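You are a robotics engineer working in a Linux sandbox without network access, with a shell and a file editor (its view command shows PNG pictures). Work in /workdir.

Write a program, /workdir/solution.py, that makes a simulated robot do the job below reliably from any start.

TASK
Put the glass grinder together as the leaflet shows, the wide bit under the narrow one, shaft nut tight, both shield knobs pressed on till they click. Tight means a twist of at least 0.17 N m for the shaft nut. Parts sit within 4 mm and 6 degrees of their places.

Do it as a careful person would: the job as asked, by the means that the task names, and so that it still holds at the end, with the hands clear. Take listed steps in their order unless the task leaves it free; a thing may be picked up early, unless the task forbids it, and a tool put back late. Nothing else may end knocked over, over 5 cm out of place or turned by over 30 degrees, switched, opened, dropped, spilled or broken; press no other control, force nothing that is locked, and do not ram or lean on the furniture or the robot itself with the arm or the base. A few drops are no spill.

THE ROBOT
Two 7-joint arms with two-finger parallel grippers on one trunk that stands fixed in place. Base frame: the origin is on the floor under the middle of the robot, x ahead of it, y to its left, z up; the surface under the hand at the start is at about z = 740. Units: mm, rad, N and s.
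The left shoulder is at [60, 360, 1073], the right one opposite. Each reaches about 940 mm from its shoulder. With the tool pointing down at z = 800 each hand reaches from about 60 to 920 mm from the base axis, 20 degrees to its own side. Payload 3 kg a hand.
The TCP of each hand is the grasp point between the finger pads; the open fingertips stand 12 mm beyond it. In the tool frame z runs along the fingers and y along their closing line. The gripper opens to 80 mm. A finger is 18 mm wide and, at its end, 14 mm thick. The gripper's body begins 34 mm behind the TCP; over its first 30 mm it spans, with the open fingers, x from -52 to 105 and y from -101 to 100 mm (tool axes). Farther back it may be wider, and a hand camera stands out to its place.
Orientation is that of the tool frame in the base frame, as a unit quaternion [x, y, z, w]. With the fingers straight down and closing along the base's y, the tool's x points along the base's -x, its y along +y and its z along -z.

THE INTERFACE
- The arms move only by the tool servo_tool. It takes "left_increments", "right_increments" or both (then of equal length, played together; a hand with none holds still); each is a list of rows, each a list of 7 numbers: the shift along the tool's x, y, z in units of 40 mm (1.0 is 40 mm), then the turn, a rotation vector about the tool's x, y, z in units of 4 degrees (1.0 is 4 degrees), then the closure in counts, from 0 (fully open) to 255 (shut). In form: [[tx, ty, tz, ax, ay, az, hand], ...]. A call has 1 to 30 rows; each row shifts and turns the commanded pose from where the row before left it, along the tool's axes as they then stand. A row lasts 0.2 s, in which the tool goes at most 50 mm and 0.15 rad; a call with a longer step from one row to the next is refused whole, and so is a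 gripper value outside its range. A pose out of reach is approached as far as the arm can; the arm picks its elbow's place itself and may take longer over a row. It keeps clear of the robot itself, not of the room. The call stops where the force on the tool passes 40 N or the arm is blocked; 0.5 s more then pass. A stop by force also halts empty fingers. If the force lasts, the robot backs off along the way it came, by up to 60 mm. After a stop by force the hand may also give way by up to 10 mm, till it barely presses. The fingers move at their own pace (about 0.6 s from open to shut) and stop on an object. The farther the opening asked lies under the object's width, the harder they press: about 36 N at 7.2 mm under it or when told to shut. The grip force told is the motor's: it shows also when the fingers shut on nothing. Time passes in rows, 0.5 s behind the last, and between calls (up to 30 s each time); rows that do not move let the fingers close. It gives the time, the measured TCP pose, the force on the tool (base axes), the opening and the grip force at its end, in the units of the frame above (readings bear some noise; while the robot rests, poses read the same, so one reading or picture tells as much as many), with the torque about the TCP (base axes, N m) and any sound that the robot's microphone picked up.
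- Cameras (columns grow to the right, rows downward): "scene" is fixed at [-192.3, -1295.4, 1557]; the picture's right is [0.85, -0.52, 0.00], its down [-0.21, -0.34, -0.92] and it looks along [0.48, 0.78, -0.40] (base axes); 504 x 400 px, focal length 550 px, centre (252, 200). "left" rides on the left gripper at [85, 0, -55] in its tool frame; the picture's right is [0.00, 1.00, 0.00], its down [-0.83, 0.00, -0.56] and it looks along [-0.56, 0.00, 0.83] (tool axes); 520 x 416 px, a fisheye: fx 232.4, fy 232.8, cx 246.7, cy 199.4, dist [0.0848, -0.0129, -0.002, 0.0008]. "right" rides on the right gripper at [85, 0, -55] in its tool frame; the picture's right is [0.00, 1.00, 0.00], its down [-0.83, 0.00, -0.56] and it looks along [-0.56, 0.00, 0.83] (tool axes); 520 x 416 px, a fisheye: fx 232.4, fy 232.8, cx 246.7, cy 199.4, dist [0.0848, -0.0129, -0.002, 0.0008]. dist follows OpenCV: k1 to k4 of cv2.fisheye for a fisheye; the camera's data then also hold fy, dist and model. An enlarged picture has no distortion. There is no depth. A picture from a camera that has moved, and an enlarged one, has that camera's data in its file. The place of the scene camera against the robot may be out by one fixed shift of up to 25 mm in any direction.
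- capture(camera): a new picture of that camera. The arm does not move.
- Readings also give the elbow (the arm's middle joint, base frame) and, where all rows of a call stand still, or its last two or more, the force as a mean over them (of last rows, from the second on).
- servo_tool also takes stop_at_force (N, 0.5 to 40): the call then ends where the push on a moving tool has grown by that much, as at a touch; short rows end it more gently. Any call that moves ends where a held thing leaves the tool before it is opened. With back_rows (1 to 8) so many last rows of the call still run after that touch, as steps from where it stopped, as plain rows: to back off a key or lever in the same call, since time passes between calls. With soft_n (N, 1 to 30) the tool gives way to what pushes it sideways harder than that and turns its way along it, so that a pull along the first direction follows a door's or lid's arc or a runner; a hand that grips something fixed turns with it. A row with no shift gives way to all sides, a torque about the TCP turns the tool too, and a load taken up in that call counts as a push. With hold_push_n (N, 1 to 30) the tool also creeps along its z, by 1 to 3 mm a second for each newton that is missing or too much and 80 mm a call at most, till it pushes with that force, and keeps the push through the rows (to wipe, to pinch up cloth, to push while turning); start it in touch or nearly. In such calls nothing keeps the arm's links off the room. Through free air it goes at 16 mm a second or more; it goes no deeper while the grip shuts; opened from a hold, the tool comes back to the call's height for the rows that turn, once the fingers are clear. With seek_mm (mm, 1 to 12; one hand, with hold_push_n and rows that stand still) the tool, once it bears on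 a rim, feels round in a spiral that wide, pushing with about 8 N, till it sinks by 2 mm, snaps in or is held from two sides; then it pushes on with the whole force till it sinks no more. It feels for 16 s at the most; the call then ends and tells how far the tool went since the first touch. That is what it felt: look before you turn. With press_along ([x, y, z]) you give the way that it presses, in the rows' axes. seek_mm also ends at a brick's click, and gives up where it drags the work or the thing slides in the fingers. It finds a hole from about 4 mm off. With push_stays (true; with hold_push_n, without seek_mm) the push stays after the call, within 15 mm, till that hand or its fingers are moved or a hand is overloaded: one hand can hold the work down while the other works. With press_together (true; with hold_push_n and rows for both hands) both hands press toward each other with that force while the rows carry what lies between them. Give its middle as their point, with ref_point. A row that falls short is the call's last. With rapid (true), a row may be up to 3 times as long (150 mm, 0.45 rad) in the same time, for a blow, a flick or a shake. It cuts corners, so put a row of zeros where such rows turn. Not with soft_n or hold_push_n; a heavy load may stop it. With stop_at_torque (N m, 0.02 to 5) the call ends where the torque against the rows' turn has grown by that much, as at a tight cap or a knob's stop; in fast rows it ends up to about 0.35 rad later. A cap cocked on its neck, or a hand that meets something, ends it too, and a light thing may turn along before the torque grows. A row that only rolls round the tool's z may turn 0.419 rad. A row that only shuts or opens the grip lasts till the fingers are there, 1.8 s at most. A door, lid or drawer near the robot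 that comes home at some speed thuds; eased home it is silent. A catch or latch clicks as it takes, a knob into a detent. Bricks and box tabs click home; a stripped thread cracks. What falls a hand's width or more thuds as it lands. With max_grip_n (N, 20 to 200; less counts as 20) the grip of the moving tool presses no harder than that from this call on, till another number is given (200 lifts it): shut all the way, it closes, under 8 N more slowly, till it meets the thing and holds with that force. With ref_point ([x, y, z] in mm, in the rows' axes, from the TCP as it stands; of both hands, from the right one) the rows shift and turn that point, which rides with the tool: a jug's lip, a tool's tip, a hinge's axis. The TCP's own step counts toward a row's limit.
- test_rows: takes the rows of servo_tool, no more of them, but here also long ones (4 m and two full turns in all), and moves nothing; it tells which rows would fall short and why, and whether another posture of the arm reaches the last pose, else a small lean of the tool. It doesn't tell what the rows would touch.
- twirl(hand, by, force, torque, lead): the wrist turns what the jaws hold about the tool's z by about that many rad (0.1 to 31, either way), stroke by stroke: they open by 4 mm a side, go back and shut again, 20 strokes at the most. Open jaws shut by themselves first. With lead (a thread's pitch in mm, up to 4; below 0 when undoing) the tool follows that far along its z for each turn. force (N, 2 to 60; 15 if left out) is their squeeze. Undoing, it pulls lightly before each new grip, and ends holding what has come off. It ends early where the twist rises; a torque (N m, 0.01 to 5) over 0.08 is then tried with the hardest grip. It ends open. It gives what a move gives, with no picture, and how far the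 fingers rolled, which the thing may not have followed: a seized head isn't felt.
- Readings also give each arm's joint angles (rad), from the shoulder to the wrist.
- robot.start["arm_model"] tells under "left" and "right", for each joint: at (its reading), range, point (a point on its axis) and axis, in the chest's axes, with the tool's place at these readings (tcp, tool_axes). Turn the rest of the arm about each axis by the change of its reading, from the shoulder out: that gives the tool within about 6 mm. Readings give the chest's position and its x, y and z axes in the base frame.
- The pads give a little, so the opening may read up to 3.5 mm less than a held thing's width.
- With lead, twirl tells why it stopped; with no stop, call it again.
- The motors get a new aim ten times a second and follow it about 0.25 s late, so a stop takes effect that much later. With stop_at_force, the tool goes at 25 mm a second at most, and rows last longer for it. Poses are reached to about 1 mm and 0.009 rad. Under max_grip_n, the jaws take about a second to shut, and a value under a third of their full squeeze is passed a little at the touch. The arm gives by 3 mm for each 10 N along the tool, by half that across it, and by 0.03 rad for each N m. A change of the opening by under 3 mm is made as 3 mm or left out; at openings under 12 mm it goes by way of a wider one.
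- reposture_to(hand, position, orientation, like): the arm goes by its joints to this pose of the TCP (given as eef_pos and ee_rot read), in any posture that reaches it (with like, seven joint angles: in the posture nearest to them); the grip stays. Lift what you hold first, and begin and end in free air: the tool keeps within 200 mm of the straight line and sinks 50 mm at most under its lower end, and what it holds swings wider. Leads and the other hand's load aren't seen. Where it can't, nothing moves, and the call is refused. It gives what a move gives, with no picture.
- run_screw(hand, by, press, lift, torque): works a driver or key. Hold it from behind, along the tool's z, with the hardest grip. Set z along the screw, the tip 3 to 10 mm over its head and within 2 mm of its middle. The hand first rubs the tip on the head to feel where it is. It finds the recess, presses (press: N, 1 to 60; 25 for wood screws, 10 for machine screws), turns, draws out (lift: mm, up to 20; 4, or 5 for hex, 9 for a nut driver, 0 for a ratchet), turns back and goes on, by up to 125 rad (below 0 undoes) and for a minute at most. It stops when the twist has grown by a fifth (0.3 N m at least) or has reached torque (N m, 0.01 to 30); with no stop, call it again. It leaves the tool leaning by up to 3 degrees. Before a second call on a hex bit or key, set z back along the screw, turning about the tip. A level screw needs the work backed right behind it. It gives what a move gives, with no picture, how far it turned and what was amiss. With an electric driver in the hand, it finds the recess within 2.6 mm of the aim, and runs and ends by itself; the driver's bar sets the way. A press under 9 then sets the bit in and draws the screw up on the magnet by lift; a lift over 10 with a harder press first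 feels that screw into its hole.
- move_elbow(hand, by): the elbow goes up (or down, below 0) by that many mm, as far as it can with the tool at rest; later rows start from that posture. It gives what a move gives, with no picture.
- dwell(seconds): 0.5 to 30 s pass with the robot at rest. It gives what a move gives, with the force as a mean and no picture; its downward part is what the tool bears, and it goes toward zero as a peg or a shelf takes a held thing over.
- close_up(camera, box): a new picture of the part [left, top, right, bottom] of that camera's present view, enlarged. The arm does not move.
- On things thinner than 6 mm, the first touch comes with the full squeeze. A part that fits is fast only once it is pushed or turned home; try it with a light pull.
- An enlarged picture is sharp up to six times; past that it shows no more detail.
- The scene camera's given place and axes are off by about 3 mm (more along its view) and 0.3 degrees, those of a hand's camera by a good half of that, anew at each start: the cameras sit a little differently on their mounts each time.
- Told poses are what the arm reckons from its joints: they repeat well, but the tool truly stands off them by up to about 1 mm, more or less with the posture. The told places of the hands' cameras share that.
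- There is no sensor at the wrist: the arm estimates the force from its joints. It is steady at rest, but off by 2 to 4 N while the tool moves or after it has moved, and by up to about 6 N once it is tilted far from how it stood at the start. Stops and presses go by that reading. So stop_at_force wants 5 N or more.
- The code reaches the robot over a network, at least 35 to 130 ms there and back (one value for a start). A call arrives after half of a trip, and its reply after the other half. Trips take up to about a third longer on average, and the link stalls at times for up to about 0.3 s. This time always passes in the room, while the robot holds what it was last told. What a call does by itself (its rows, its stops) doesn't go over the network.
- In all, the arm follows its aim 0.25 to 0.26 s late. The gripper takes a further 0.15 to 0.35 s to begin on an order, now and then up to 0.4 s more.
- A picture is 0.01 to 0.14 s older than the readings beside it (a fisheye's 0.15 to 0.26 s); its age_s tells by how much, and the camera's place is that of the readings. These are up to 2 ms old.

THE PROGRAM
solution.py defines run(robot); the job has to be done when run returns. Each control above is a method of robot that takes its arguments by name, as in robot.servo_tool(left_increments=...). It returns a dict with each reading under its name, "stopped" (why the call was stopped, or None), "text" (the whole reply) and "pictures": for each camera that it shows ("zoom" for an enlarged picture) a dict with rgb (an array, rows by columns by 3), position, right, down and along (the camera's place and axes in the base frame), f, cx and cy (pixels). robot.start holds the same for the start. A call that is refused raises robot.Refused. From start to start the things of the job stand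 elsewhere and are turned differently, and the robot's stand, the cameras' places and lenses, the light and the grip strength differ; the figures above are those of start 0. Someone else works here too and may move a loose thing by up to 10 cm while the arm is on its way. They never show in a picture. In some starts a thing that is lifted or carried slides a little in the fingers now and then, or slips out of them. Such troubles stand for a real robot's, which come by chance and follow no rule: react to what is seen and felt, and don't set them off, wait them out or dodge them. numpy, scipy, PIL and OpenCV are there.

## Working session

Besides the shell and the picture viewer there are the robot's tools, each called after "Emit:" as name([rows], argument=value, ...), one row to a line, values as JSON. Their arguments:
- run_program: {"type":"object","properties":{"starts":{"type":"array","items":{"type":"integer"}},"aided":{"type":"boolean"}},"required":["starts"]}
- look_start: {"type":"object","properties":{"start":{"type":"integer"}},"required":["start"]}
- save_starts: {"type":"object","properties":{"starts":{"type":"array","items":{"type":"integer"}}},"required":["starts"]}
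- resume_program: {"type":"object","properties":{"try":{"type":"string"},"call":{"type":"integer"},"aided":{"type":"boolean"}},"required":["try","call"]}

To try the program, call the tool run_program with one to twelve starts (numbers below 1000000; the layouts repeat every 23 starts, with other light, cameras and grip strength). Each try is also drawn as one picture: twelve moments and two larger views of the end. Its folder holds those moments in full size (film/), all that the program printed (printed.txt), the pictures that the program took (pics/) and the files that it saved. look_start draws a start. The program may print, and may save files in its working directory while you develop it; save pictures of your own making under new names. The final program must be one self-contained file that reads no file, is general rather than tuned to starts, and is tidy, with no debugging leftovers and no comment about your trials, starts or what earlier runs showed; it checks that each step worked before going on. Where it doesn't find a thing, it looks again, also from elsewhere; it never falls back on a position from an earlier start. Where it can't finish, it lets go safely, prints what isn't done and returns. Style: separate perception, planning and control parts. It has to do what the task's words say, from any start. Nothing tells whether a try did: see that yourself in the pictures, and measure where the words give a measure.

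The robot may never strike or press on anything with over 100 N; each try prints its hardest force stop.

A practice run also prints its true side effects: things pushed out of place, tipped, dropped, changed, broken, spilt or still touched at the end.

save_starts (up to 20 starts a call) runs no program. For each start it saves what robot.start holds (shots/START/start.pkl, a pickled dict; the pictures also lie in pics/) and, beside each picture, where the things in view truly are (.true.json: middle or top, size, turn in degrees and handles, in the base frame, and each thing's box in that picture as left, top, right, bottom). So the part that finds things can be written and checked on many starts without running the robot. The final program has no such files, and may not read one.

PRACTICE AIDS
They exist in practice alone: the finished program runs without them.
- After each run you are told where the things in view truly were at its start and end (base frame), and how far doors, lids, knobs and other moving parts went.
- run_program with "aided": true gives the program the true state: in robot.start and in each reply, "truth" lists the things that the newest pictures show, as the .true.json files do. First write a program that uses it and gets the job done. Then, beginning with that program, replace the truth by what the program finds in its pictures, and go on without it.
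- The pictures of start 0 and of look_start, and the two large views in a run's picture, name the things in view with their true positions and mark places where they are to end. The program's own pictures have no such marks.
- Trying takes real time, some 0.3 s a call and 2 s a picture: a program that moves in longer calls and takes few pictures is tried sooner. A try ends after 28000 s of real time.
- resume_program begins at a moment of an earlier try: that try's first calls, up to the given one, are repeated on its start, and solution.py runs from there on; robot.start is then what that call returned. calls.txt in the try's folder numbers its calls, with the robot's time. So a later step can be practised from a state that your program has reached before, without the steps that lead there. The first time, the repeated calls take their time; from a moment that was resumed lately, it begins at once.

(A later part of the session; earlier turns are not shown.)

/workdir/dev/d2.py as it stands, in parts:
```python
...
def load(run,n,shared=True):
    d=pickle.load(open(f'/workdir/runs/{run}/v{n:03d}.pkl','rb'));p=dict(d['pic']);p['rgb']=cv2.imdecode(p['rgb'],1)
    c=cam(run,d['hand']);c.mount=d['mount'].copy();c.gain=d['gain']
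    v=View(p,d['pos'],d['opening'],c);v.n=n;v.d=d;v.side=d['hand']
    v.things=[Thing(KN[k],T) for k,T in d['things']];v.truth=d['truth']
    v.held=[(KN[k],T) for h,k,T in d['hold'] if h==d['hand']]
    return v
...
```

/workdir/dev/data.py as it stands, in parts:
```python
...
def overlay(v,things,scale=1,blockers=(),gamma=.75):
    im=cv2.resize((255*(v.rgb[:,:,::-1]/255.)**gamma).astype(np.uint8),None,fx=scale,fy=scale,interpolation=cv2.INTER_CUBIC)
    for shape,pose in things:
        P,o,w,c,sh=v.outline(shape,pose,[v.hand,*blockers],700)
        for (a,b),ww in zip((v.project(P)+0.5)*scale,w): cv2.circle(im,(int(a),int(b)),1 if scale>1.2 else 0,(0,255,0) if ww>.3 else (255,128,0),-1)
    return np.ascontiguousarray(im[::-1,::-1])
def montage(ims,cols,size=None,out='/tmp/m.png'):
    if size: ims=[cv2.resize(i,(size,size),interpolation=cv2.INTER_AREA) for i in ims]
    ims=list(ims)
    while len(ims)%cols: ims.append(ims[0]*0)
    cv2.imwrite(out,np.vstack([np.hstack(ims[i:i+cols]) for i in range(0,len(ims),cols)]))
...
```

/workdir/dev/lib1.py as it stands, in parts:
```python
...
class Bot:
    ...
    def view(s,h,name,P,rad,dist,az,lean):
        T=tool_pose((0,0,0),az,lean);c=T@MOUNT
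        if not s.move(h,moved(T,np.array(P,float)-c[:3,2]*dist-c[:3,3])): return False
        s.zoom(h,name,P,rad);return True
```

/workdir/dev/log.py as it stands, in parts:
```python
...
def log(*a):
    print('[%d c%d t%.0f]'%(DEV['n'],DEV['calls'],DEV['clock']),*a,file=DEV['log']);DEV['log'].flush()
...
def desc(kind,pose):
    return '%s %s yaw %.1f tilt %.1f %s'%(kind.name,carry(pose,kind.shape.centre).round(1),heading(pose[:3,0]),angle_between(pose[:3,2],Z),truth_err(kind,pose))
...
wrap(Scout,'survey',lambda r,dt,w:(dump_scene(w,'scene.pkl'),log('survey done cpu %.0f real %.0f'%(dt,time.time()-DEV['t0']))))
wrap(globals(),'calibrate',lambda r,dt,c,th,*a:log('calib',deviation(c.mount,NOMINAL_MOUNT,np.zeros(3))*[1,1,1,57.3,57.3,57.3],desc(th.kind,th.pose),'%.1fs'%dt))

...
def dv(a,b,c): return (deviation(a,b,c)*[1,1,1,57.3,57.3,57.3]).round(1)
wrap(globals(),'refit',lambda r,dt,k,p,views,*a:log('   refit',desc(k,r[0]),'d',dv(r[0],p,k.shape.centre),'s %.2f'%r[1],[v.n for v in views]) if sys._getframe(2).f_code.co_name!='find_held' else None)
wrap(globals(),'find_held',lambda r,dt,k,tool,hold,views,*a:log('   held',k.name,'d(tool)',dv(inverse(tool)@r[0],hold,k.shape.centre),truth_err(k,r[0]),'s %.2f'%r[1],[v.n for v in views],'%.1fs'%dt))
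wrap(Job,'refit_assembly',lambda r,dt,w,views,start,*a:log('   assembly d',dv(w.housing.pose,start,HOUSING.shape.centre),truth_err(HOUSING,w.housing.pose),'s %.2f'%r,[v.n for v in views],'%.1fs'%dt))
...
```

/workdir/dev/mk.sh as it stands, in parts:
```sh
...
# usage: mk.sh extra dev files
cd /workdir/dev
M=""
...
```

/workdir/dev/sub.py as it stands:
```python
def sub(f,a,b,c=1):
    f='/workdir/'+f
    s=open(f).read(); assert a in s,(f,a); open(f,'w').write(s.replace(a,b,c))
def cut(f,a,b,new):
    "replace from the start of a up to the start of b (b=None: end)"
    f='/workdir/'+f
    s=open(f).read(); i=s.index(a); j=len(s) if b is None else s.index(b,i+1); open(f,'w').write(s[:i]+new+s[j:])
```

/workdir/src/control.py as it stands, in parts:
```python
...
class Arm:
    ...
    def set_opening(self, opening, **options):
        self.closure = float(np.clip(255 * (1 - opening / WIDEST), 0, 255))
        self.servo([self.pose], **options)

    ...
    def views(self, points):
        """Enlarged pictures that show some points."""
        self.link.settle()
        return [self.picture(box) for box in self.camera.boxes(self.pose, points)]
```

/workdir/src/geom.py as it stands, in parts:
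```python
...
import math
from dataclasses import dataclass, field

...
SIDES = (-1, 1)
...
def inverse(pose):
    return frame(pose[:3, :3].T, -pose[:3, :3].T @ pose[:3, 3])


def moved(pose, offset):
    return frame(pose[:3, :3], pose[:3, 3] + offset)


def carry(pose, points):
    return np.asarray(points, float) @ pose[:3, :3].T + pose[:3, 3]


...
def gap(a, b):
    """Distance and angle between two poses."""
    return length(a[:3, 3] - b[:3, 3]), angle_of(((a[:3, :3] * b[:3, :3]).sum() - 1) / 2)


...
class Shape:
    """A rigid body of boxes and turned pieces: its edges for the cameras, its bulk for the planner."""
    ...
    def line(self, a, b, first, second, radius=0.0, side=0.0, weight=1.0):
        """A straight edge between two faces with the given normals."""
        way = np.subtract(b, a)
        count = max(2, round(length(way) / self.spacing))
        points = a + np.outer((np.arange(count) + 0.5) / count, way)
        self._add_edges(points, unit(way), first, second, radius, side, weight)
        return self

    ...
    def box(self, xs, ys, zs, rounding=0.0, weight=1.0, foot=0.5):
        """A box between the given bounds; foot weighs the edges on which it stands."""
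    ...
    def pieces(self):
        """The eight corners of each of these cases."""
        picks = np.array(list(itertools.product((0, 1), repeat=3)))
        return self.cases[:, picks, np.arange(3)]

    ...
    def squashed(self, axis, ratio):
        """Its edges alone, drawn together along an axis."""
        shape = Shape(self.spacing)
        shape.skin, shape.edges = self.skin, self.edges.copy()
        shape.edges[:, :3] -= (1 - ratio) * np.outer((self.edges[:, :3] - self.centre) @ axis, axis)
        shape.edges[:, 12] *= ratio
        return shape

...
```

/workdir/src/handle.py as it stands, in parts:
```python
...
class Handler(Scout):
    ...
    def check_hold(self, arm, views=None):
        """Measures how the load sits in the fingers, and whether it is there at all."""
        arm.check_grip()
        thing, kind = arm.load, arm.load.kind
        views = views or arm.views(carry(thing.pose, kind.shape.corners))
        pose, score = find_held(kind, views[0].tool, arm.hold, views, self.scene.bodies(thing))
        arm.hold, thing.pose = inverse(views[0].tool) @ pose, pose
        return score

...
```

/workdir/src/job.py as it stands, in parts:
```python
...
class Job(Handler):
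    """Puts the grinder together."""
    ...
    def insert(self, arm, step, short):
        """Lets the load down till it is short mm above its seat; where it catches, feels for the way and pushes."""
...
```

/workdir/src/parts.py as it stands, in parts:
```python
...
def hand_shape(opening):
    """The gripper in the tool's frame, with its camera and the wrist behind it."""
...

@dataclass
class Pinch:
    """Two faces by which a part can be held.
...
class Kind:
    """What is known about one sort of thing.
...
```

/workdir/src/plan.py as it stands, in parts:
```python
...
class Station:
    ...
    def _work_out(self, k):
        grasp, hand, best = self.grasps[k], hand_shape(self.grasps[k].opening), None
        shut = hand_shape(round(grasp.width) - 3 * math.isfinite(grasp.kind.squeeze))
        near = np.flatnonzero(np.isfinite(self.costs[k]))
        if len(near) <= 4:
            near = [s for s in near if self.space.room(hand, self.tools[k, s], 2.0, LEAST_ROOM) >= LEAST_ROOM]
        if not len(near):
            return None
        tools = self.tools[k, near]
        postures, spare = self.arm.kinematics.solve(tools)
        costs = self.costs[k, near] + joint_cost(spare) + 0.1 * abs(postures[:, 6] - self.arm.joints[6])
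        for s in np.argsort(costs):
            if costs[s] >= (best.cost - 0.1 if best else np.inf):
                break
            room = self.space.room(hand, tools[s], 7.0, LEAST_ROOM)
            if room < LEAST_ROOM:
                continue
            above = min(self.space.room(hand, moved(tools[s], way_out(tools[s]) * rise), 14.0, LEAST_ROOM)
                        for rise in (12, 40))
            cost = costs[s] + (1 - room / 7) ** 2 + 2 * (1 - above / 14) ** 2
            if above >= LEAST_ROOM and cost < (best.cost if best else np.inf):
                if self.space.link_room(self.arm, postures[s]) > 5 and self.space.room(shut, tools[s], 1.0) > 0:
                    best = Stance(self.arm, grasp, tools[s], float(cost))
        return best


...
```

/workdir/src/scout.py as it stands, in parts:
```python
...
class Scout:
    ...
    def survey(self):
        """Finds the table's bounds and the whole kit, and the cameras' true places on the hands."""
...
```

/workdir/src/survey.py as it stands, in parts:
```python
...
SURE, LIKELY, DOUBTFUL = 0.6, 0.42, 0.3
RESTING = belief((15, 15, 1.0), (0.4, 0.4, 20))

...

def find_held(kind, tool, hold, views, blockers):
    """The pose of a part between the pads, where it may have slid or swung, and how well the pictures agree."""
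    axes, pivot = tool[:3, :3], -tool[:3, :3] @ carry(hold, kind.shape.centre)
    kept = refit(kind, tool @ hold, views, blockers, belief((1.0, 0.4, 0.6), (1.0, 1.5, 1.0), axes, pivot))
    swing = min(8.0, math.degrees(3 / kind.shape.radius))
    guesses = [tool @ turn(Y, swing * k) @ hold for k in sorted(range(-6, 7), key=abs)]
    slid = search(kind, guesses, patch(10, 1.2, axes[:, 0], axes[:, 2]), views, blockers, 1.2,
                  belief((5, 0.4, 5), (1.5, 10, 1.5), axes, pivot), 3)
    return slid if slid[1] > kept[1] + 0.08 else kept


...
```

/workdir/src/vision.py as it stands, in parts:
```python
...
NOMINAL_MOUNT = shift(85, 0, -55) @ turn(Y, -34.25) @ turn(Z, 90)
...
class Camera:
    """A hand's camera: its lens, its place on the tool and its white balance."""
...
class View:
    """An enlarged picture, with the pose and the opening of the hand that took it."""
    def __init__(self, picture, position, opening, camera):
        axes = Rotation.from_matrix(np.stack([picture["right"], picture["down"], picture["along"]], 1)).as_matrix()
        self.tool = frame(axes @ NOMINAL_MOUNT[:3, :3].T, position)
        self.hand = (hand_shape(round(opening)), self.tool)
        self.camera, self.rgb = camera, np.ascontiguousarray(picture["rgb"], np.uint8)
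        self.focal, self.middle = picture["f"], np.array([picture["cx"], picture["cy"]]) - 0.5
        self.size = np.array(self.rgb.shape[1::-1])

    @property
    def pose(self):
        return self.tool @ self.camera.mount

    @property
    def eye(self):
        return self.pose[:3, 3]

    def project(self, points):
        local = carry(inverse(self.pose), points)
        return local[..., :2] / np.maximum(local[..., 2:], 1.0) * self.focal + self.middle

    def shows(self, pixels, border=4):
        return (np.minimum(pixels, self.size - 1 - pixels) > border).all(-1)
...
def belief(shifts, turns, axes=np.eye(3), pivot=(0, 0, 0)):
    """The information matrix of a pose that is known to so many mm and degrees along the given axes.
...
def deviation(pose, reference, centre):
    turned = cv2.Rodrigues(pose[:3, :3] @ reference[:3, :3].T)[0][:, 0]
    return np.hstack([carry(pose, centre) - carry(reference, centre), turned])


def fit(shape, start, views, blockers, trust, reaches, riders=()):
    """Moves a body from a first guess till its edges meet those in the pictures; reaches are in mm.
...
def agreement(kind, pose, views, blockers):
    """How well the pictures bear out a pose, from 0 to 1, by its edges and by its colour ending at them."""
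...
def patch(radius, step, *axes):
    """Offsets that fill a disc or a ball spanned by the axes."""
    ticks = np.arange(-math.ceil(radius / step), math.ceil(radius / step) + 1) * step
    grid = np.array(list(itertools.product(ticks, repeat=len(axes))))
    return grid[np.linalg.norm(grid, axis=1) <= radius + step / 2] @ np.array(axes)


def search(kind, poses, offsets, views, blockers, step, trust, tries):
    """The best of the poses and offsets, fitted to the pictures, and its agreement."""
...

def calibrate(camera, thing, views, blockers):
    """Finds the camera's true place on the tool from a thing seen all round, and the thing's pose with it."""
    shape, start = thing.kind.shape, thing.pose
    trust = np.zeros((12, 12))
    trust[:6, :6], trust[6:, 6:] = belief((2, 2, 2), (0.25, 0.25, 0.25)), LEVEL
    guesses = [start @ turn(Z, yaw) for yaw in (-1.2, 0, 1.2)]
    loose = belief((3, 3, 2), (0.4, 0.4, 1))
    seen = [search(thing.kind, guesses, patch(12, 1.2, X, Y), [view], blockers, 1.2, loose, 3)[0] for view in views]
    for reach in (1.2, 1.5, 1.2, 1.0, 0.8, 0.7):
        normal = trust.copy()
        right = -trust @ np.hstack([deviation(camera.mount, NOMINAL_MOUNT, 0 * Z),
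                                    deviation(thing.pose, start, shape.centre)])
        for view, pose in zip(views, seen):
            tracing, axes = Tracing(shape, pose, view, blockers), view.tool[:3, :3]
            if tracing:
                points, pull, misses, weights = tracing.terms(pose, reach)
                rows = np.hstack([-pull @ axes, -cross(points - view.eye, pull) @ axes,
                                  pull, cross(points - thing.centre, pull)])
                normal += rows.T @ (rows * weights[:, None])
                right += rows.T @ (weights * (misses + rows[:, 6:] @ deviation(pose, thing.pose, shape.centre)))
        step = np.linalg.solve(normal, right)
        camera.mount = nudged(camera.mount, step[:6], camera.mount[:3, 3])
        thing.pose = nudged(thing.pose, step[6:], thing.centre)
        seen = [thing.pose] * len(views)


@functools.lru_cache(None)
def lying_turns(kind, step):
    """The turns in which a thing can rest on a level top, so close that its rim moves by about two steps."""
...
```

View /tmp/m.png

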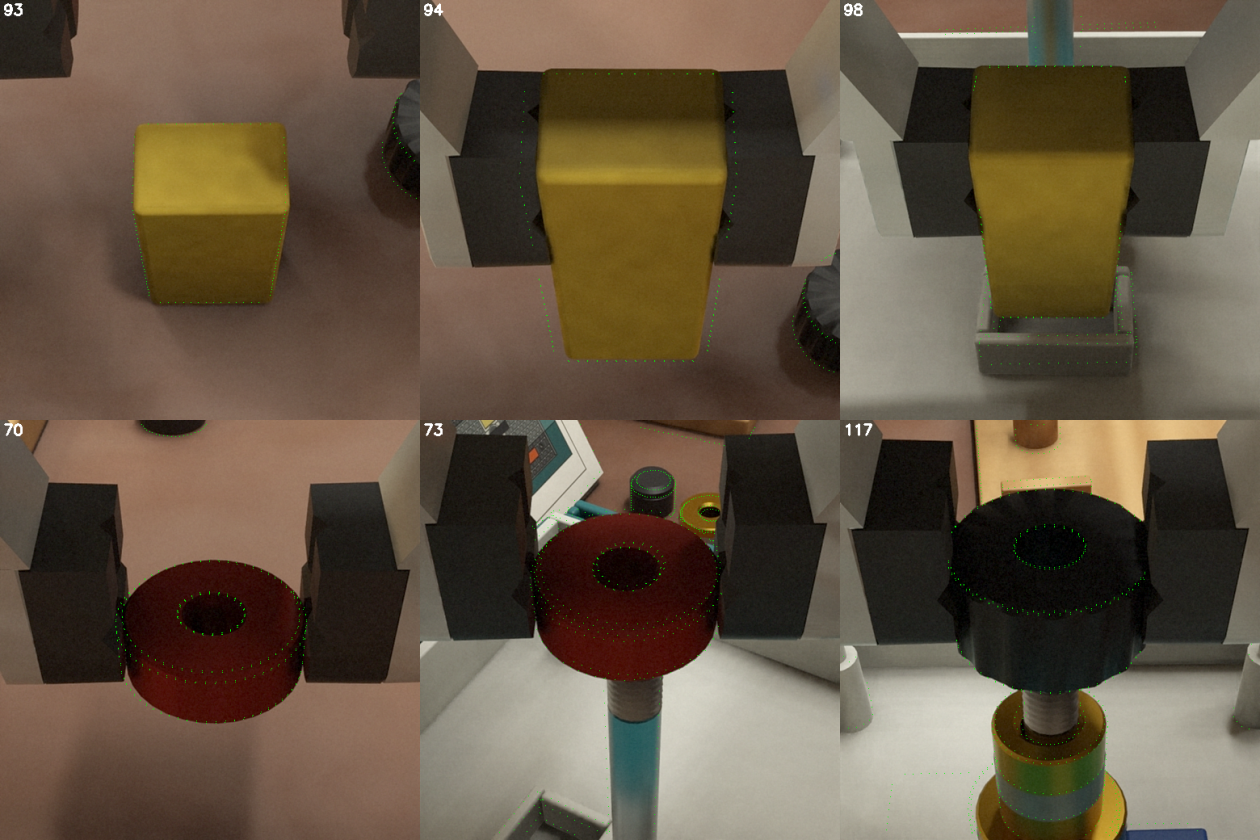

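```bash
cd /workdir/dev && cat > /tmp/p2.py <<'EOF'
import sys; sys.path.insert(0,'/workdir/dev')
from sub import *
sub('src/geom.py','from dataclasses import dataclass, field','from dataclasses import dataclass, field, replace')
sub('src/parts.py','''@dataclass
class Pinch:''','''def fingertips_shape(opening):
    """The edges of the dark fingertips that the hand's camera sees."""
    shape = Shape(1.0)
    for a in SIDES:
        for start, end, first, second in (((8.8, 9.3, -4.5), (8.8, 9.3, 7.3), X, X), ((8.8, 14.15, -4.5), (8.8, 14.15, 7.3), X, X),
                                          ((8.8, 2, 8.85), (8.8, 8.3, 8.85), X, Z), ((8.8, 2, -6), (8.8, 7, -6), X, -Z),
                                          ((-8.8, 1.5, -6), (-8.8, 4.4, -6), -X, -Z)):
            ends = (np.array([start, end]) + Y * opening / 2) * (1, a, 1)
            shape.line(*ends, first, second)
    shape.skin = hand_shape(round(opening)).pieces[::3][:2].reshape(-1, 3)
    return shape


@dataclass
class Pinch:''')
cut('src/vision.py','def calibrate(','@functools.lru_cache(None)\ndef lying_turns','''def calibrate(view):
    """Corrects a camera's place on the tool by where a picture shows the fingertips; tells how well it does."""
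    kind = Kind("fingertips", fingertips_shape(view.opening), "black")
    trust = belief((3, 3, 3), (0.15, 0.15, 0.15), view.tool[:3, :3], view.eye - carry(view.tool, kind.shape.centre))
    seen, score = search(kind, [view.tool], patch(6, 0.7, X, Y, Z), [view], [], 0.7, trust, 4)
    if score > 0.3:
        view.camera.mount = inverse(seen) @ view.pose
    return score


''')
sub('src/vision.py','self.hand = (hand_shape(round(opening)), self.tool)','self.opening, self.hand = opening, (hand_shape(round(opening)), self.tool)')
sub('src/survey.py','''def find_held(kind, tool, hold, views, blockers):
    """The pose of a part between the pads, where it may have slid or swung, and how well the pictures agree."""
''','''def find_held(kind, width, hold, views, blockers):
    """The pose of a part between the pads, where it may have slid or swung, and how well the pictures agree."""
    tool = views[0].tool
    if kind.is_soft:
        kind = replace(kind, shape=kind.shape.squashed(hold[1, :3], min(1.0, (views[0].opening + GIVE) / width)))
''')
sub('src/survey.py','RESTING = belief','GIVE = 0.3\nRESTING = belief')
sub('src/parts.py','''    @property
    def can_be_set_down''','''    @property
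    def is_soft(self):
        return math.isfinite(self.squeeze)

    @property
    def can_be_set_down''')
sub('src/plan.py','3 * math.isfinite(grasp.kind.squeeze)','3 * grasp.kind.is_soft')
sub('src/handle.py','find_held(kind, views[0].tool, arm.hold,','find_held(kind, arm.grasp.width, arm.hold,')
sub('dev/log.py',"lambda r,dt,c,th,*a:log('calib',deviation(c.mount,NOMINAL_MOUNT,np.zeros(3))*[1,1,1,57.3,57.3,57.3],desc(th.kind,th.pose),'%.1fs'%dt))","lambda r,dt,v:log('calib',deviation(v.camera.mount,NOMINAL_MOUNT,np.zeros(3))*[1,1,1,57.3,57.3,57.3],v.opening,'s %.2f'%r,'%.1fs'%dt))")
sub('dev/log.py',"lambda r,dt,k,tool,hold,views,*a:log('   held',k.name,'d(tool)',dv(inverse(tool)@r[0]","lambda r,dt,k,wd,hold,views,*a:log('   held',k.name,'d(tool)',dv(inverse(views[0].tool)@r[0]")
EOF
python3 /tmp/p2.py; cat > e7.py <<'EOF'
def run(robot):
    w=Job(robot)
    for o in (80.1,50,26):
        for a in w.arms:
            if o<80: a.set_opening(o)
            a.camera.mount=NOMINAL_MOUNT.copy()
            vs=a.views(carry(a.pose,fingertips_shape(a.opening).skin))
            log(a.name,len(vs));calibrate(vs[0])
EOF
./mk.sh log.py e7.py
```

```text
2474 /workdir/solution.py
```

Emit:
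run_program(starts=[4,12,16,1,2,3], aided=true)

```text
start 4: the program ran to its end; ended at 10 s after 14 calls; force stops 0; side effects: none; picture: runs/031_start4/film.png
truly, at the start (base frame, mm): grinder housing middle [703.0, 196.0, 815.0], turned -94.0 degrees; water tray middle [537.0, 439.0, 755.0], turned 95.0 degrees; work grid middle [714.0, 426.0, 748.0], turned 15.0 degrees; work grid middle [887.0, 536.0, 748.0], turned 22.0 degrees; shaft seal middle [465.0, 71.0, 744.0], turned -35.0 degrees; wide grinding bit middle [765.0, -15.0, 752.0], turned -8.0 degrees; narrow grinding bit middle [665.0, -87.0, 764.0], turned -158.0 degrees; wick sponge middle [527.0, 115.0, 761.0], turned -41.0 degrees; filler block middle [471.0, -175.0, 752.0], turned 131.0 degrees; straight fence middle [682.0, -254.0, 752.0], turned 3.0 degrees; wide splash guard middle [841.0, -214.0, 794.0], turned 4.0 degrees; narrow splash guard middle [835.0, -124.0, 794.0], turned 4.0 degrees; shield post middle [686.0, -128.0, 818.0], turned -89.0 degrees; narrow splash guard middle [838.0, -169.0, 794.0], turned 4.0 degrees; shield post middle [687.0, -183.0, 818.0], turned -89.0 degrees; eye shield middle [558.0, 656.0, 750.0], turned -28.0 degrees
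truly, at the end (base frame, mm): grinder housing middle [703.0, 196.0, 815.0], turned -94.0 degrees; water tray middle [537.0, 439.0, 755.0], turned 95.0 degrees; work grid middle [714.0, 426.0, 748.0], turned 15.0 degrees; work grid middle [887.0, 536.0, 748.0], turned 22.0 degrees; shaft seal middle [465.0, 71.0, 744.0], turned -35.0 degrees; wide grinding bit middle [765.0, -15.0, 752.0], turned -8.0 degrees; narrow grinding bit middle [665.0, -87.0, 764.0], turned -158.0 degrees; wick sponge middle [527.0, 115.0, 761.0], turned -41.0 degrees; filler block middle [471.0, -175.0, 752.0], turned 131.0 degrees; straight fence middle [682.0, -254.0, 752.0], turned 3.0 degrees; wide splash guard middle [841.0, -214.0, 794.0], turned 4.0 degrees; narrow splash guard middle [835.0, -124.0, 794.0], turned 4.0 degrees; shield post middle [686.0, -128.0, 818.0], turned -89.0 degrees; narrow splash guard middle [838.0, -169.0, 794.0], turned 4.0 degrees; shield post middle [687.0, -183.0, 818.0], turned -89.0 degrees; eye shield middle [558.0, 656.0, 750.0], turned -28.0 degrees

start 12: the program ran to its end; ended at 11 s after 14 calls; force stops 0; side effects: none; picture: runs/031_start12/film.png
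truly, at the start (base frame, mm): grinder housing middle [680.0, 299.0, 815.0], turned -3.0 degrees; water tray middle [520.0, 545.0, 755.0], turned 14.0 degrees; work grid middle [708.0, 499.0, 748.0], turned -13.0 degrees; work grid middle [901.0, 581.0, 748.0], turned -153.0 degrees; shaft seal middle [604.0, -12.0, 758.0], turned 84.0 degrees; wide grinding bit middle [728.0, 87.0, 752.0], turned -19.0 degrees; narrow grinding bit middle [522.0, 263.0, 750.0], turned -8.0 degrees; wick sponge middle [508.0, -92.0, 761.0], turned -127.0 degrees; filler block middle [653.0, -156.0, 752.0], turned 170.0 degrees; straight fence middle [878.0, -154.0, 752.0], turned 18.0 degrees; wide splash guard middle [822.0, -85.0, 794.0], turned 6.0 degrees; narrow splash guard middle [812.0, 5.0, 794.0], turned 6.0 degrees; shield post middle [675.0, -30.0, 818.0], turned -90.0 degrees; narrow splash guard middle [817.0, -40.0, 794.0], turned 6.0 degrees; shield post middle [675.0, -85.0, 818.0], turned -90.0 degrees; eye shield middle [597.0, 756.0, 750.0], turned 164.0 degrees
truly, at the end (base frame, mm): grinder housing middle [680.0, 299.0, 815.0], turned -3.0 degrees; water tray middle [520.0, 545.0, 755.0], turned 14.0 degrees; work grid middle [708.0, 499.0, 748.0], turned -13.0 degrees; work grid middle [901.0, 581.0, 748.0], turned -153.0 degrees; shaft seal middle [604.0, -12.0, 758.0], turned 84.0 degrees; wide grinding bit middle [728.0, 87.0, 752.0], turned -19.0 degrees; narrow grinding bit middle [522.0, 263.0, 750.0], turned -8.0 degrees; wick sponge middle [508.0, -92.0, 761.0], turned -127.0 degrees; filler block middle [653.0, -156.0, 752.0], turned 170.0 degrees; straight fence middle [878.0, -154.0, 752.0], turned 18.0 degrees; wide splash guard middle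 [822.0, -85.0, 794.0], turned 6.0 degrees; narrow splash guard middle [812.0, 5.0, 794.0], turned 6.0 degrees; shield post middle [675.0, -30.0, 818.0], turned -90.0 degrees; narrow splash guard middle [817.0, -40.0, 794.0], turned 6.0 degrees; shield post middle [675.0, -85.0, 818.0], turned -90.0 degrees; eye shield middle [597.0, 756.0, 750.0], turned 164.0 degrees

start 16: the program ran to its end; ended at 10 s after 14 calls; force stops 0; side effects: none; picture: runs/031_start16/film.png
truly, at the start (base frame, mm): grinder housing middle [622.0, 182.0, 815.0], turned -89.0 degrees; water tray middle [503.0, 450.0, 755.0], turned -136.0 degrees; work grid middle [735.0, 459.0, 748.0], turned -156.0 degrees; work grid middle [902.0, 557.0, 748.0], turned 36.0 degrees; shaft seal middle [781.0, -267.0, 744.0], turned -63.0 degrees; wide grinding bit middle [495.0, -218.0, 752.0], turned -22.0 degrees; narrow grinding bit middle [735.0, 34.0, 750.0], turned 78.0 degrees; wick sponge middle [495.0, 139.0, 761.0], turned -45.0 degrees; filler block middle [901.0, -148.0, 752.0], turned 81.0 degrees; straight fence middle [649.0, -283.0, 752.0], turned 109.0 degrees; wide splash guard middle [815.0, -183.0, 794.0], turned 0.0 degrees; narrow splash guard middle [815.0, -93.0, 794.0], turned 0.0 degrees; shield post middle [659.0, -128.0, 818.0], turned -89.0 degrees; narrow splash guard middle [815.0, -138.0, 794.0], turned 0.0 degrees; shield post middle [661.0, -183.0, 818.0], turned -89.0 degrees; eye shield middle [643.0, 696.0, 750.0], turned -160.0 degrees
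truly, at the end (base frame, mm): grinder housing middle [622.0, 182.0, 815.0], turned -89.0 degrees; water tray middle [503.0, 450.0, 755.0], turned -136.0 degrees; work grid middle [735.0, 459.0, 748.0], turned -156.0 degrees; work grid middle [902.0, 557.0, 748.0], turned 36.0 degrees; shaft seal middle [781.0, -267.0, 744.0], turned -63.0 degrees; wide grinding bit middle [495.0, -218.0, 752.0], turned -22.0 degrees; narrow grinding bit middle [735.0, 34.0, 750.0], turned 78.0 degrees; wick sponge middle [495.0, 139.0, 761.0], turned -45.0 degrees; filler block middle [901.0, -148.0, 752.0], turned 81.0 degrees; straight fence middle [649.0, -283.0, 752.0], turned 109.0 degrees; wide splash guard middle [815.0, -183.0, 794.0], turned 0.0 degrees; narrow splash guard middle [815.0, -93.0, 794.0], turned 0.0 degrees; shield post middle [659.0, -128.0, 818.0], turned -89.0 degrees; narrow splash guard middle [815.0, -138.0, 794.0], turned 0.0 degrees; shield post middle [661.0, -183.0, 818.0], turned -89.0 degrees; eye shield middle [643.0, 696.0, 750.0], turned -160.0 degrees

start 1: the program ran to its end; ended at 11 s after 14 calls; force stops 0; side effects: none; picture: runs/031_start1/film.png
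truly, at the start (base frame, mm): grinder housing middle [740.0, 141.0, 815.0], turned -90.0 degrees; water tray middle [561.0, 412.0, 755.0], turned -3.0 degrees; work grid middle [731.0, 362.0, 748.0], turned 11.0 degrees; work grid middle [896.0, 438.0, 748.0], turned -95.0 degrees; shaft seal middle [619.0, -94.0, 758.0], turned -54.0 degrees; wide grinding bit middle [834.0, -30.0, 752.0], turned 115.0 degrees; narrow grinding bit middle [638.0, -183.0, 764.0], turned 116.0 degrees; wick sponge middle [627.0, -286.0, 761.0], turned -43.0 degrees; filler block middle [558.0, -89.0, 752.0], turned -117.0 degrees; straight fence middle [720.0, -43.0, 768.0], turned 135.0 degrees; wide splash guard middle [887.0, -271.0, 794.0], turned 6.0 degrees; narrow splash guard middle [879.0, -181.0, 794.0], turned 6.0 degrees; shield post middle [730.0, -166.0, 818.0], turned -89.0 degrees; narrow splash guard middle [883.0, -226.0, 794.0], turned 6.0 degrees; shield post middle [730.0, -221.0, 818.0], turned -89.0 degrees; eye shield middle [780.0, 610.0, 750.0], turned -27.0 degrees
truly, at the end (base frame, mm): grinder housing middle [740.0, 141.0, 815.0], turned -90.0 degrees; water tray middle [561.0, 412.0, 755.0], turned -3.0 degrees; work grid middle [731.0, 362.0, 748.0], turned 11.0 degrees; work grid middle [896.0, 438.0, 748.0], turned -95.0 degrees; shaft seal middle [619.0, -94.0, 758.0], turned -54.0 degrees; wide grinding bit middle [834.0, -30.0, 752.0], turned 115.0 degrees; narrow grinding bit middle [638.0, -183.0, 764.0], turned 116.0 degrees; wick sponge middle [627.0, -286.0, 761.0], turned -43.0 degrees; filler block middle [558.0, -89.0, 752.0], turned -117.0 degrees; straight fence middle [720.0, -43.0, 768.0], turned 135.0 degrees; wide splash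 guard middle [887.0, -271.0, 794.0], turned 6.0 degrees; narrow splash guard middle [879.0, -181.0, 794.0], turned 6.0 degrees; shield post middle [730.0, -166.0, 818.0], turned -89.0 degrees; narrow splash guard middle [883.0, -226.0, 794.0], turned 6.0 degrees; shield post middle [730.0, -221.0, 818.0], turned -89.0 degrees; eye shield middle [780.0, 610.0, 750.0], turned -27.0 degrees

start 2: the program ran to its end; ended at 10 s after 14 calls; force stops 0; side effects: none; picture: runs/031_start2/film.png
truly, at the start (base frame, mm): grinder housing middle [649.0, 250.0, 815.0], turned -91.0 degrees; water tray middle [533.0, 495.0, 755.0], turned -26.0 degrees; work grid middle [717.0, 532.0, 748.0], turned 6.0 degrees; work grid middle [897.0, 616.0, 748.0], turned 120.0 degrees; shaft seal middle [800.0, 170.0, 744.0], turned -42.0 degrees; wide grinding bit middle [486.0, 219.0, 752.0], turned 160.0 degrees; narrow grinding bit middle [591.0, 96.0, 748.0], turned 4.0 degrees; wick sponge middle [486.0, -147.0, 761.0], turned 61.0 degrees; filler block middle [729.0, -166.0, 752.0], turned -36.0 degrees; straight fence middle [733.0, -209.0, 752.0], turned 179.0 degrees; wide splash guard middle [897.0, -128.0, 794.0], turned -4.0 degrees; narrow splash guard middle [903.0, -38.0, 794.0], turned -4.0 degrees; shield post middle [675.0, -80.0, 818.0], turned -90.0 degrees; narrow splash guard middle [900.0, -83.0, 794.0], turned -4.0 degrees; shield post middle [675.0, -135.0, 818.0], turned -90.0 degrees; eye shield middle [659.0, 722.0, 750.0], turned -29.0 degrees
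truly, at the end (base frame, mm): grinder housing middle [649.0, 250.0, 815.0], turned -91.0 degrees; water tray middle [533.0, 495.0, 755.0], turned -26.0 degrees; work grid middle [717.0, 532.0, 748.0], turned 6.0 degrees; work grid middle [897.0, 616.0, 748.0], turned 120.0 degrees; shaft seal middle [800.0, 170.0, 744.0], turned -42.0 degrees; wide grinding bit middle [486.0, 219.0, 752.0], turned 160.0 degrees; narrow grinding bit middle [591.0, 96.0, 748.0], turned 4.0 degrees; wick sponge middle [486.0, -147.0, 761.0], turned 61.0 degrees; filler block middle [729.0, -166.0, 752.0], turned -36.0 degrees; straight fence middle [733.0, -209.0, 752.0], turned 179.0 degrees; wide splash guard middle [897.0, -128.0, 794.0], turned -4.0 degrees; narrow splash guard middle [903.0, -38.0, 794.0], turned -4.0 degrees; shield post middle [675.0, -80.0, 818.0], turned -90.0 degrees; narrow splash guard middle [900.0, -83.0, 794.0], turned -4.0 degrees; shield post middle [675.0, -135.0, 818.0], turned -90.0 degrees; eye shield middle [659.0, 722.0, 750.0], turned -29.0 degrees

start 3: the program ran to its end; ended at 10 s after 14 calls; force stops 0; side effects: none; picture: runs/031_start3/film.png
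truly, at the start (base frame, mm): grinder housing middle [650.0, 253.0, 815.0], turned 15.0 degrees; water tray middle [606.0, 491.0, 755.0], turned -94.0 degrees; work grid middle [760.0, 515.0, 748.0], turned 0.0 degrees; work grid middle [906.0, 526.0, 748.0], turned -99.0 degrees; shaft seal middle [461.0, 313.0, 744.0], turned -72.0 degrees; wide grinding bit middle [540.0, 16.0, 766.0], turned -156.0 degrees; narrow grinding bit middle [724.0, 84.0, 748.0], turned 120.0 degrees; wick sponge middle [774.0, 43.0, 761.0], turned -129.0 degrees; filler block middle [587.0, 91.0, 748.0], turned -17.0 degrees; straight fence middle [552.0, -113.0, 766.0], turned -87.0 degrees; wide splash guard middle [921.0, -128.0, 794.0], turned 26.0 degrees; narrow splash guard middle [882.0, -47.0, 794.0], turned 26.0 degrees; shield post middle [675.0, -80.0, 818.0], turned -90.0 degrees; narrow splash guard middle [902.0, -87.0, 794.0], turned 26.0 degrees; shield post middle [675.0, -135.0, 818.0], turned -90.0 degrees; eye shield middle [572.0, 700.0, 750.0], turned 6.0 degrees
truly, at the end (base frame, mm): grinder housing middle [650.0, 253.0, 815.0], turned 15.0 degrees; water tray middle [606.0, 491.0, 755.0], turned -94.0 degrees; work grid middle [760.0, 515.0, 748.0], turned 0.0 degrees; work grid middle [906.0, 526.0, 748.0], turned -99.0 degrees; shaft seal middle [461.0, 313.0, 744.0], turned -72.0 degrees; wide grinding bit middle [540.0, 16.0, 766.0], turned -156.0 degrees; narrow grinding bit middle [724.0, 84.0, 748.0], turned 120.0 degrees; wick sponge middle [774.0, 43.0, 761.0], turned -129.0 degrees; filler block middle [587.0, 91.0, 748.0], turned -17.0 degrees; straight fence middle [552.0, -113.0, 766.0], turned -87.0 degrees; wide splash guard middle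 [921.0, -128.0, 794.0], turned 26.0 degrees; narrow splash guard middle [882.0, -47.0, 794.0], turned 26.0 degrees; shield post middle [675.0, -80.0, 818.0], turned -90.0 degrees; narrow splash guard middle [902.0, -87.0, 794.0], turned 26.0 degrees; shield post middle [675.0, -135.0, 818.0], turned -90.0 degrees; eye shield middle [572.0, 700.0, 750.0], turned 6.0 degrees
```

```bash
cd /workdir/runs && for r in 031_*; do echo $r; grep calib $r/log.txt | sed 's/.*calib//; s/  */ /g' | awk '{a[NR%2]=a[NR%2] " |" $1 $2 " " $3 " " $4 " " $(NF-1)} END {print a[1]; print a[0]}'; done; grep calib 031_start4/log.txt | head -2
```

```text
031_start1
 |[-0.1.56 -1.98 0.09 0.86 |[-0.291.56 -1.82 0.06 0.85 |[-0.491.54 -1.73 0.03 0.88
 |[-0.211.28 -0.68 0.02 0.89 |[-0.451.32 -0.61 -0.01 0.90 |[-0.671.31 -0.45 -0.01 0.89
031_start12
 |[-0.692.65 -0.06 -0.07 0.80 |[-0.862.66 -0.11 -0.04 0.88 |[-1.012.61 0.02 0.01 0.87
 |[0.0. 0. 0. 0.13 |[-2.03-1.55 0.85 -0. 0.68 |[1. -0.07 -1.41 0.95
031_start16
 |[3.77 -1.93 -0.95 0.71 |[1.51 -0.17 0.36 0.69 |[1.3 -0.17 0.53 0.82
 |[-1.890.8 -0.48 -0.16 0.90 |[-1.980.79 -0.4 -0.1 0.92 |[-2.080.83 -0.33 -0.06 0.93
031_start2
 |[1.01 0.42 0.69 0.74 |[0.91 0.46 0.66 0.94 |[0.72 0.49 0.79 0.93
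 |[-1.99-1.53 -0.43 0.07 0.89 |[-2.04-1.48 -0.39 0.08 0.91 |[-2.43-1.44 -0.09 0.06 0.95
031_start3
 |[-0.76-0.8 1.17 0.13 0.92 |[-0.83-0.77 1.17 0.11 0.97 |[-1.-0.77 1.28 0.07 0.97
 |[0.83 0.07 -0.98 0.94 |[0.68 0.09 -1.02 0.97 |[0.49 0.1 -0.9 0.98
031_start4
 |[-2.121.57 -0.4 0.06 0.59 |[2.46 -1.44 -3.43 0.40 |[0.81 -0.63 -2.31 0.93
 |[2.61 -2.75 -2.63 0.67 |[-2.71-4.66 1.19 -0.07 0.71 |[2.44 -2.61 -2.46 0.58
[1 c1 t0] calib [-2.12  1.57 -0.4   0.06 -0.02 -0.05] 80.1 s 0.59 0.0s
[2 c2 t0] calib [ 2.61 -2.75 -2.63 -0.    0.   -0.  ] 80.1 s 0.67 0.0s
```

```bash
cd /workdir/dev && cat > t20.py <<'EOF'
from d2 import *
import time
def shape_of(o,t1,t3,zb=8.85,hx=8.8):
    shape = Shape(1.0)
    for a in SIDES:
        for start, end, first, second in (((hx, t1, -4.5), (hx, t1, 7.3), X, X), ((hx, t3, -4.5), (hx, t3, 7.3), X, X),
                                          ((hx, 2, zb), (hx, 8.3, zb), X, Z), ((hx, 2, -6), (hx, 7, -6), X, -Z),
                                          ((-hx, 1.5, -6), (-hx, 4.4, -6), -X, -Z)):
            ends = (np.array([start, end]) + Y * o / 2) * (1, a, 1)
            shape.line(*ends, first, second)
    shape.skin = hand_shape(round(o)).pieces[::3][:2].reshape(-1, 3)
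    return shape
ims=[]
for s in (1,2,3,4,12,16):
  for h in (0,1):
    out=[]
    for k in range(3):
        v=load(f'031_start{s}',2*k+h);v.camera.mount=NOMINAL_MOUNT.copy();t=time.time()
        kind=Kind('f',shape_of(v.opening,9.5,14.35),'black')
        trust = belief((5,5,5), (0.15, 0.15, 0.15), v.tool[:3, :3], v.eye - carry(v.tool, kind.shape.centre))
        fs=[]
        for off in patch(5,2.5,X,Y,Z):
            p=fit(kind.shape,moved(v.tool,off),[v],[],trust,(2,1.5,1,0.7,0.5));fs.append((agreement(kind,p,[v],[]),p))
        fs.sort(key=lambda f:-f[0]);sc,p=fs[0]
        d=deviation(inverse(p)@v.pose,NOMINAL_MOUNT,0*Z)[:3]
        n=sum(gap(q,p)[0]<0.4 for _,q in fs);sec=max([x for x,q in fs if gap(q,p)[0]>1.5]+[0])
        out.append('%s %.2f/%.2f n%d'%(d,sc,sec,n))
        if s in(4,12) and k!=1 and h==(s==4): ims.append(overlay(v,[(kind.shape,p)],2))
    print(s,h,' | '.join(out),'%.1fs'%(time.time()-t))
montage(ims,4,330)
EOF
python3 t20.py
```

```text
1 0 [ 0.29  1.57 -2.2 ] 0.87/0.68 n5 | [ 0.13  1.56 -2.15] 0.87/0.58 n7 | [ 0.1   1.56 -2.19] 0.88/0.63 n8 0.2s
1 1 [ 0.09  1.28 -0.91] 0.89/0.65 n4 | [-0.08  1.33 -0.89] 0.91/0.66 n6 | [-0.11  1.33 -0.89] 0.90/0.53 n10 0.2s
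2 0 [ 2.7   1.79 -0.53] 0.71/0.68 n3 | [ 2.29 -0.28 -0.31] 0.85/0.85 n1 | [ 2.16  0.82 -0.14] 0.82/0.67 n2 0.2s
2 1 [-1.71 -1.56 -0.64] 0.90/0.65 n11 | [-1.66 -1.48 -0.69] 0.92/0.63 n10 | [-1.86 -1.45 -0.53] 0.96/0.61 n12 0.2s
3 0 [-0.48 -0.82  0.96] 0.92/0.72 n8 | [-0.47 -0.81  0.92] 0.97/0.65 n14 | [-0.47 -0.78  0.9 ] 0.94/0.58 n11 0.2s
3 1 [ 1.12  0.09 -1.2 ] 0.87/0.71 n6 | [-3.95  2.45  2.9 ] 0.67/0.66 n2 | [ 0.94  0.17 -1.24] 0.96/0.57 n9 0.2s
4 0 [-1.55  1.39 -0.55] 0.59/0.54 n1 | [-0.3   0.22 -1.38] 0.63/0.62 n1 | [ 0.64 -0.9  -2.17] 0.78/0.64 n1 0.2s
4 1 [-0.89 -4.87  0.29] 0.69/0.66 n2 | [-2.3  -4.7   0.92] 0.73/0.68 n3 | [-4.42 -4.61  3.24] 0.63/0.59 n2 0.2s
12 0 [-0.39  2.66 -0.3 ] 0.81/0.74 n3 | [-0.42  2.67 -0.46] 0.88/0.74 n5 | [-0.47  2.61 -0.42] 0.87/0.70 n8 0.2s
12 1 [-1.97  2.2   1.09] 0.68/0.68 n5 | [-1.66 -1.58  0.51] 0.71/0.62 n4 | [-5.49 -2.36  3.98] 0.70/0.55 n5 0.2s
16 0 [ 3.07 -1.23 -0.64] 0.68/0.64 n2 | [ 3.25 -1.03 -0.69] 0.72/0.71 n3 | [ 1.8  -0.25  0.22] 0.83/0.72 n7 0.2s
16 1 [-1.61  0.82 -0.69] 0.90/0.67 n8 | [-1.59  0.82 -0.7 ] 0.92/0.67 n10 | [-1.55  0.85 -0.77] 0.93/0.67 n11 0.2s
```

View /tmp/m.png

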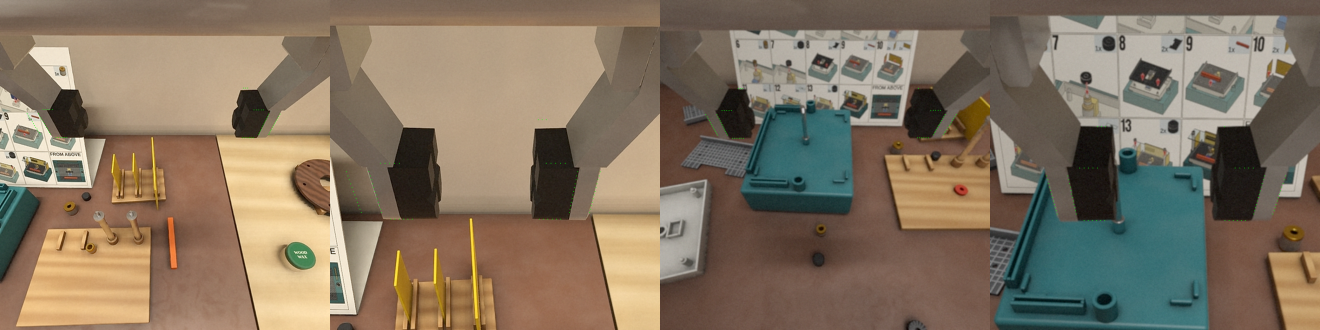

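```bash
cd /workdir/dev && cat > /tmp/p3.py <<'EOF'
import sys; sys.path.insert(0,'/workdir/dev')
from sub import *
cut('src/parts.py','def fingertips_shape','@dataclass\nclass Pinch','''def pads_shapes(opening):
    """The black pads as plain blocks, and those of their edges that the hand's camera sees sharply."""
    blocks, edges = Shape(1.0), Shape(1.0)
    for a in SIDES:
        blocks.box((-8.8, 8.8), (a * (opening / 2 + 0.7), a * (opening / 2 + 9.5)), (-6, 8.85), foot=1)
        for ends in (((8.8, 9.5, -4.5), (8.8, 9.5, 7.3)), ((8.8, 2, 8.85), (8.8, 8.3, 8.85)), ((-8.8, 1.5, -6), (-8.8, 4.4, -6))):
            edges.line(*(ends + Y * opening / 2) * (1, a, 1), X, -Z)
    edges.skin = blocks.skin
    return blocks, edges


''')
cut('src/vision.py','def calibrate(','@functools.lru_cache(None)\ndef lying_turns','''def calibrate(view):
    """Corrects a camera's place on the tool by where a picture shows the pads; tells whether it does show them."""
    blocks, edges = pads_shapes(view.opening)
    trust = belief((4, 4, 4), (0.1, 0.1, 0.1), view.tool[:3, :3], view.eye - carry(view.tool, blocks.centre))
    view.hand = (edges, view.tool)
    rough, score = search(Kind("pads", blocks, "black"), [view.tool], patch(8, 0.7, X, Y, Z), [view], [], 0.7, trust, 6)
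    seen = fit(edges, rough, [view], [], trust, (1.0, 0.7, 0.5, 0.5))
    if score > 0.5:
        view.camera.mount = inverse(seen) @ view.pose
    return score


''')
EOF
python3 /tmp/p3.py; cat > t20.py <<'EOF'
from d2 import *
import time
for s in (1,2,3,4,12,16):
  for h in (0,1):
    out=[]
    for k in range(3):
        v=load(f'031_start{s}',2*k+h);v.camera.mount=NOMINAL_MOUNT.copy();t=time.time()
        sc=calibrate(v)
        out.append('%s %.2f'%(deviation(v.camera.mount,NOMINAL_MOUNT,0*Z)[:3],sc))
    print(s,h,' | '.join(out),'%.1fs'%(time.time()-t))
EOF
python3 t20.py
```

```text
1 0 [ 0.33  1.61 -2.28] 0.63 | [ 0.2   1.59 -2.24] 0.61 | [ 0.13  1.59 -2.22] 0.61 0.1s
1 1 [ 0.11  1.28 -0.93] 0.61 | [-0.05  1.32 -0.94] 0.64 | [-0.09  1.34 -0.95] 0.62 0.1s
2 0 [1.51 0.42 0.26] 0.62 | [1.55 0.48 0.16] 0.66 | [1.42 0.51 0.24] 0.65 0.1s
2 1 [-1.72 -1.53 -0.62] 0.64 | [-1.65 -1.49 -0.71] 0.59 | [-1.79 -1.48 -0.59] 0.65 0.1s
3 0 [-0.4  -0.78  0.85] 0.62 | [-0.39 -0.74  0.82] 0.66 | [-0.43 -0.73  0.81] 0.65 0.1s
3 1 [ 1.18  0.06 -1.24] 0.62 | [ 1.2   0.08 -1.4 ] 0.66 | [ 1.15  0.09 -1.39] 0.66 0.1s
4 0 [ 1.68 -0.69 -2.98] 0.64 | [ 1.62 -0.59 -2.93] 0.61 | [ 1.45 -0.59 -2.85] 0.63 0.1s
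4 1 [ 2.59 -2.69 -2.59] 0.65 | [ 2.57 -2.68 -2.51] 0.65 | [ 2.4  -2.63 -2.41] 0.67 0.1s
12 0 [-0.22  2.66 -0.52] 0.60 | [-0.22  2.7  -0.64] 0.62 | [-0.21  2.67 -0.66] 0.65 0.1s
12 1 [ 1.6  -0.13 -1.82] 0.65 | [ 1.57 -0.09 -1.87] 0.62 | [ 1.54 -0.07 -1.88] 0.64 0.1s
16 0 [ 1.97 -0.19  0.14] 0.65 | [ 1.94 -0.13  0.03] 0.62 | [ 1.9  -0.14  0.08] 0.58 0.1s
16 1 [-1.67  0.79 -0.65] 0.62 | [-1.63  0.81 -0.69] 0.62 | [ 3.42  0.93 -3.38] 0.64 0.1s
```

```bash
cd /workdir/dev && cat > t21.py <<'EOF'
from d2 import *
import glob
out=[]
for f in sorted(glob.glob('/workdir/shots/*/start.pkl')):
    st=pickle.load(open(f,'rb'))
    for h in ('left','right'):
        p=st['pictures'][h];c=Camera(p);K=np.array([[464,0,259.5],[0,464,60.0],[0,0,1]])
        M=c.matrix.copy();M[:2,2]-=0.5
        m1,m2=cv2.fisheye.initUndistortRectifyMap(M,c.distortion,np.eye(3),K,(520,400),cv2.CV_32FC1)
        q=dict(p,rgb=cv2.remap(np.asarray(p['rgb'],np.uint8),m1,m2,cv2.INTER_CUBIC),f=464,cx=260,cy=60.5)
        v=View(q,st[h+'_eef_pos'],st[h+'_grip_width'],c)
        told=carry(inverse(v.tool),np.array(p['position']))
        sc=calibrate(v);out.append([*deviation(c.mount,NOMINAL_MOUNT,0*Z)[:3],sc,*told])
out=np.array(out);ok=out[:,3]>0.5
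print(len(out),ok.sum(),out[ok].mean(0),np.median(out[ok],0),out[ok].std(0));print(np.sort(out[ok,2]).round(1));print(np.sort(out[ok,0]).round(1))
EOF
python3 t21.py
```

```text
46 40 [  0.84   0.01  -1.28   0.58  85.12  -0.06 -55.35] [  1.09   0.05  -1.18   0.59  85.1   -0.06 -55.33] [1.21 1.01 1.45 0.05 0.55 0.59 0.23]
[-4.1 -4.  -3.7 -3.4 -3.4 -3.1 -2.9 -2.8 -2.8 -2.4 -2.2 -1.9 -1.9 -1.8 -1.5 -1.4 -1.4 -1.4 -1.4 -1.2 -1.1 -0.9 -0.9 -0.9 -0.8 -0.8 -0.8 -0.5 -0.4 -0.4 -0.4 -0.2 -0.2
  0.1  0.3  0.6  0.7  1.2  1.2  1.8]
[-1.5 -1.4 -1.2 -1.2 -0.8 -0.6 -0.5 -0.3 -0.2 -0.1 -0.1 -0.   0.1  0.3  0.5  0.5  0.6  0.8  0.9  1.1  1.1  1.1  1.1  1.2  1.3  1.3  1.4  1.5  1.7  1.7  1.7  1.8  1.9
  2.2  2.2  2.3  2.5  2.6  2.8  3.3]
```

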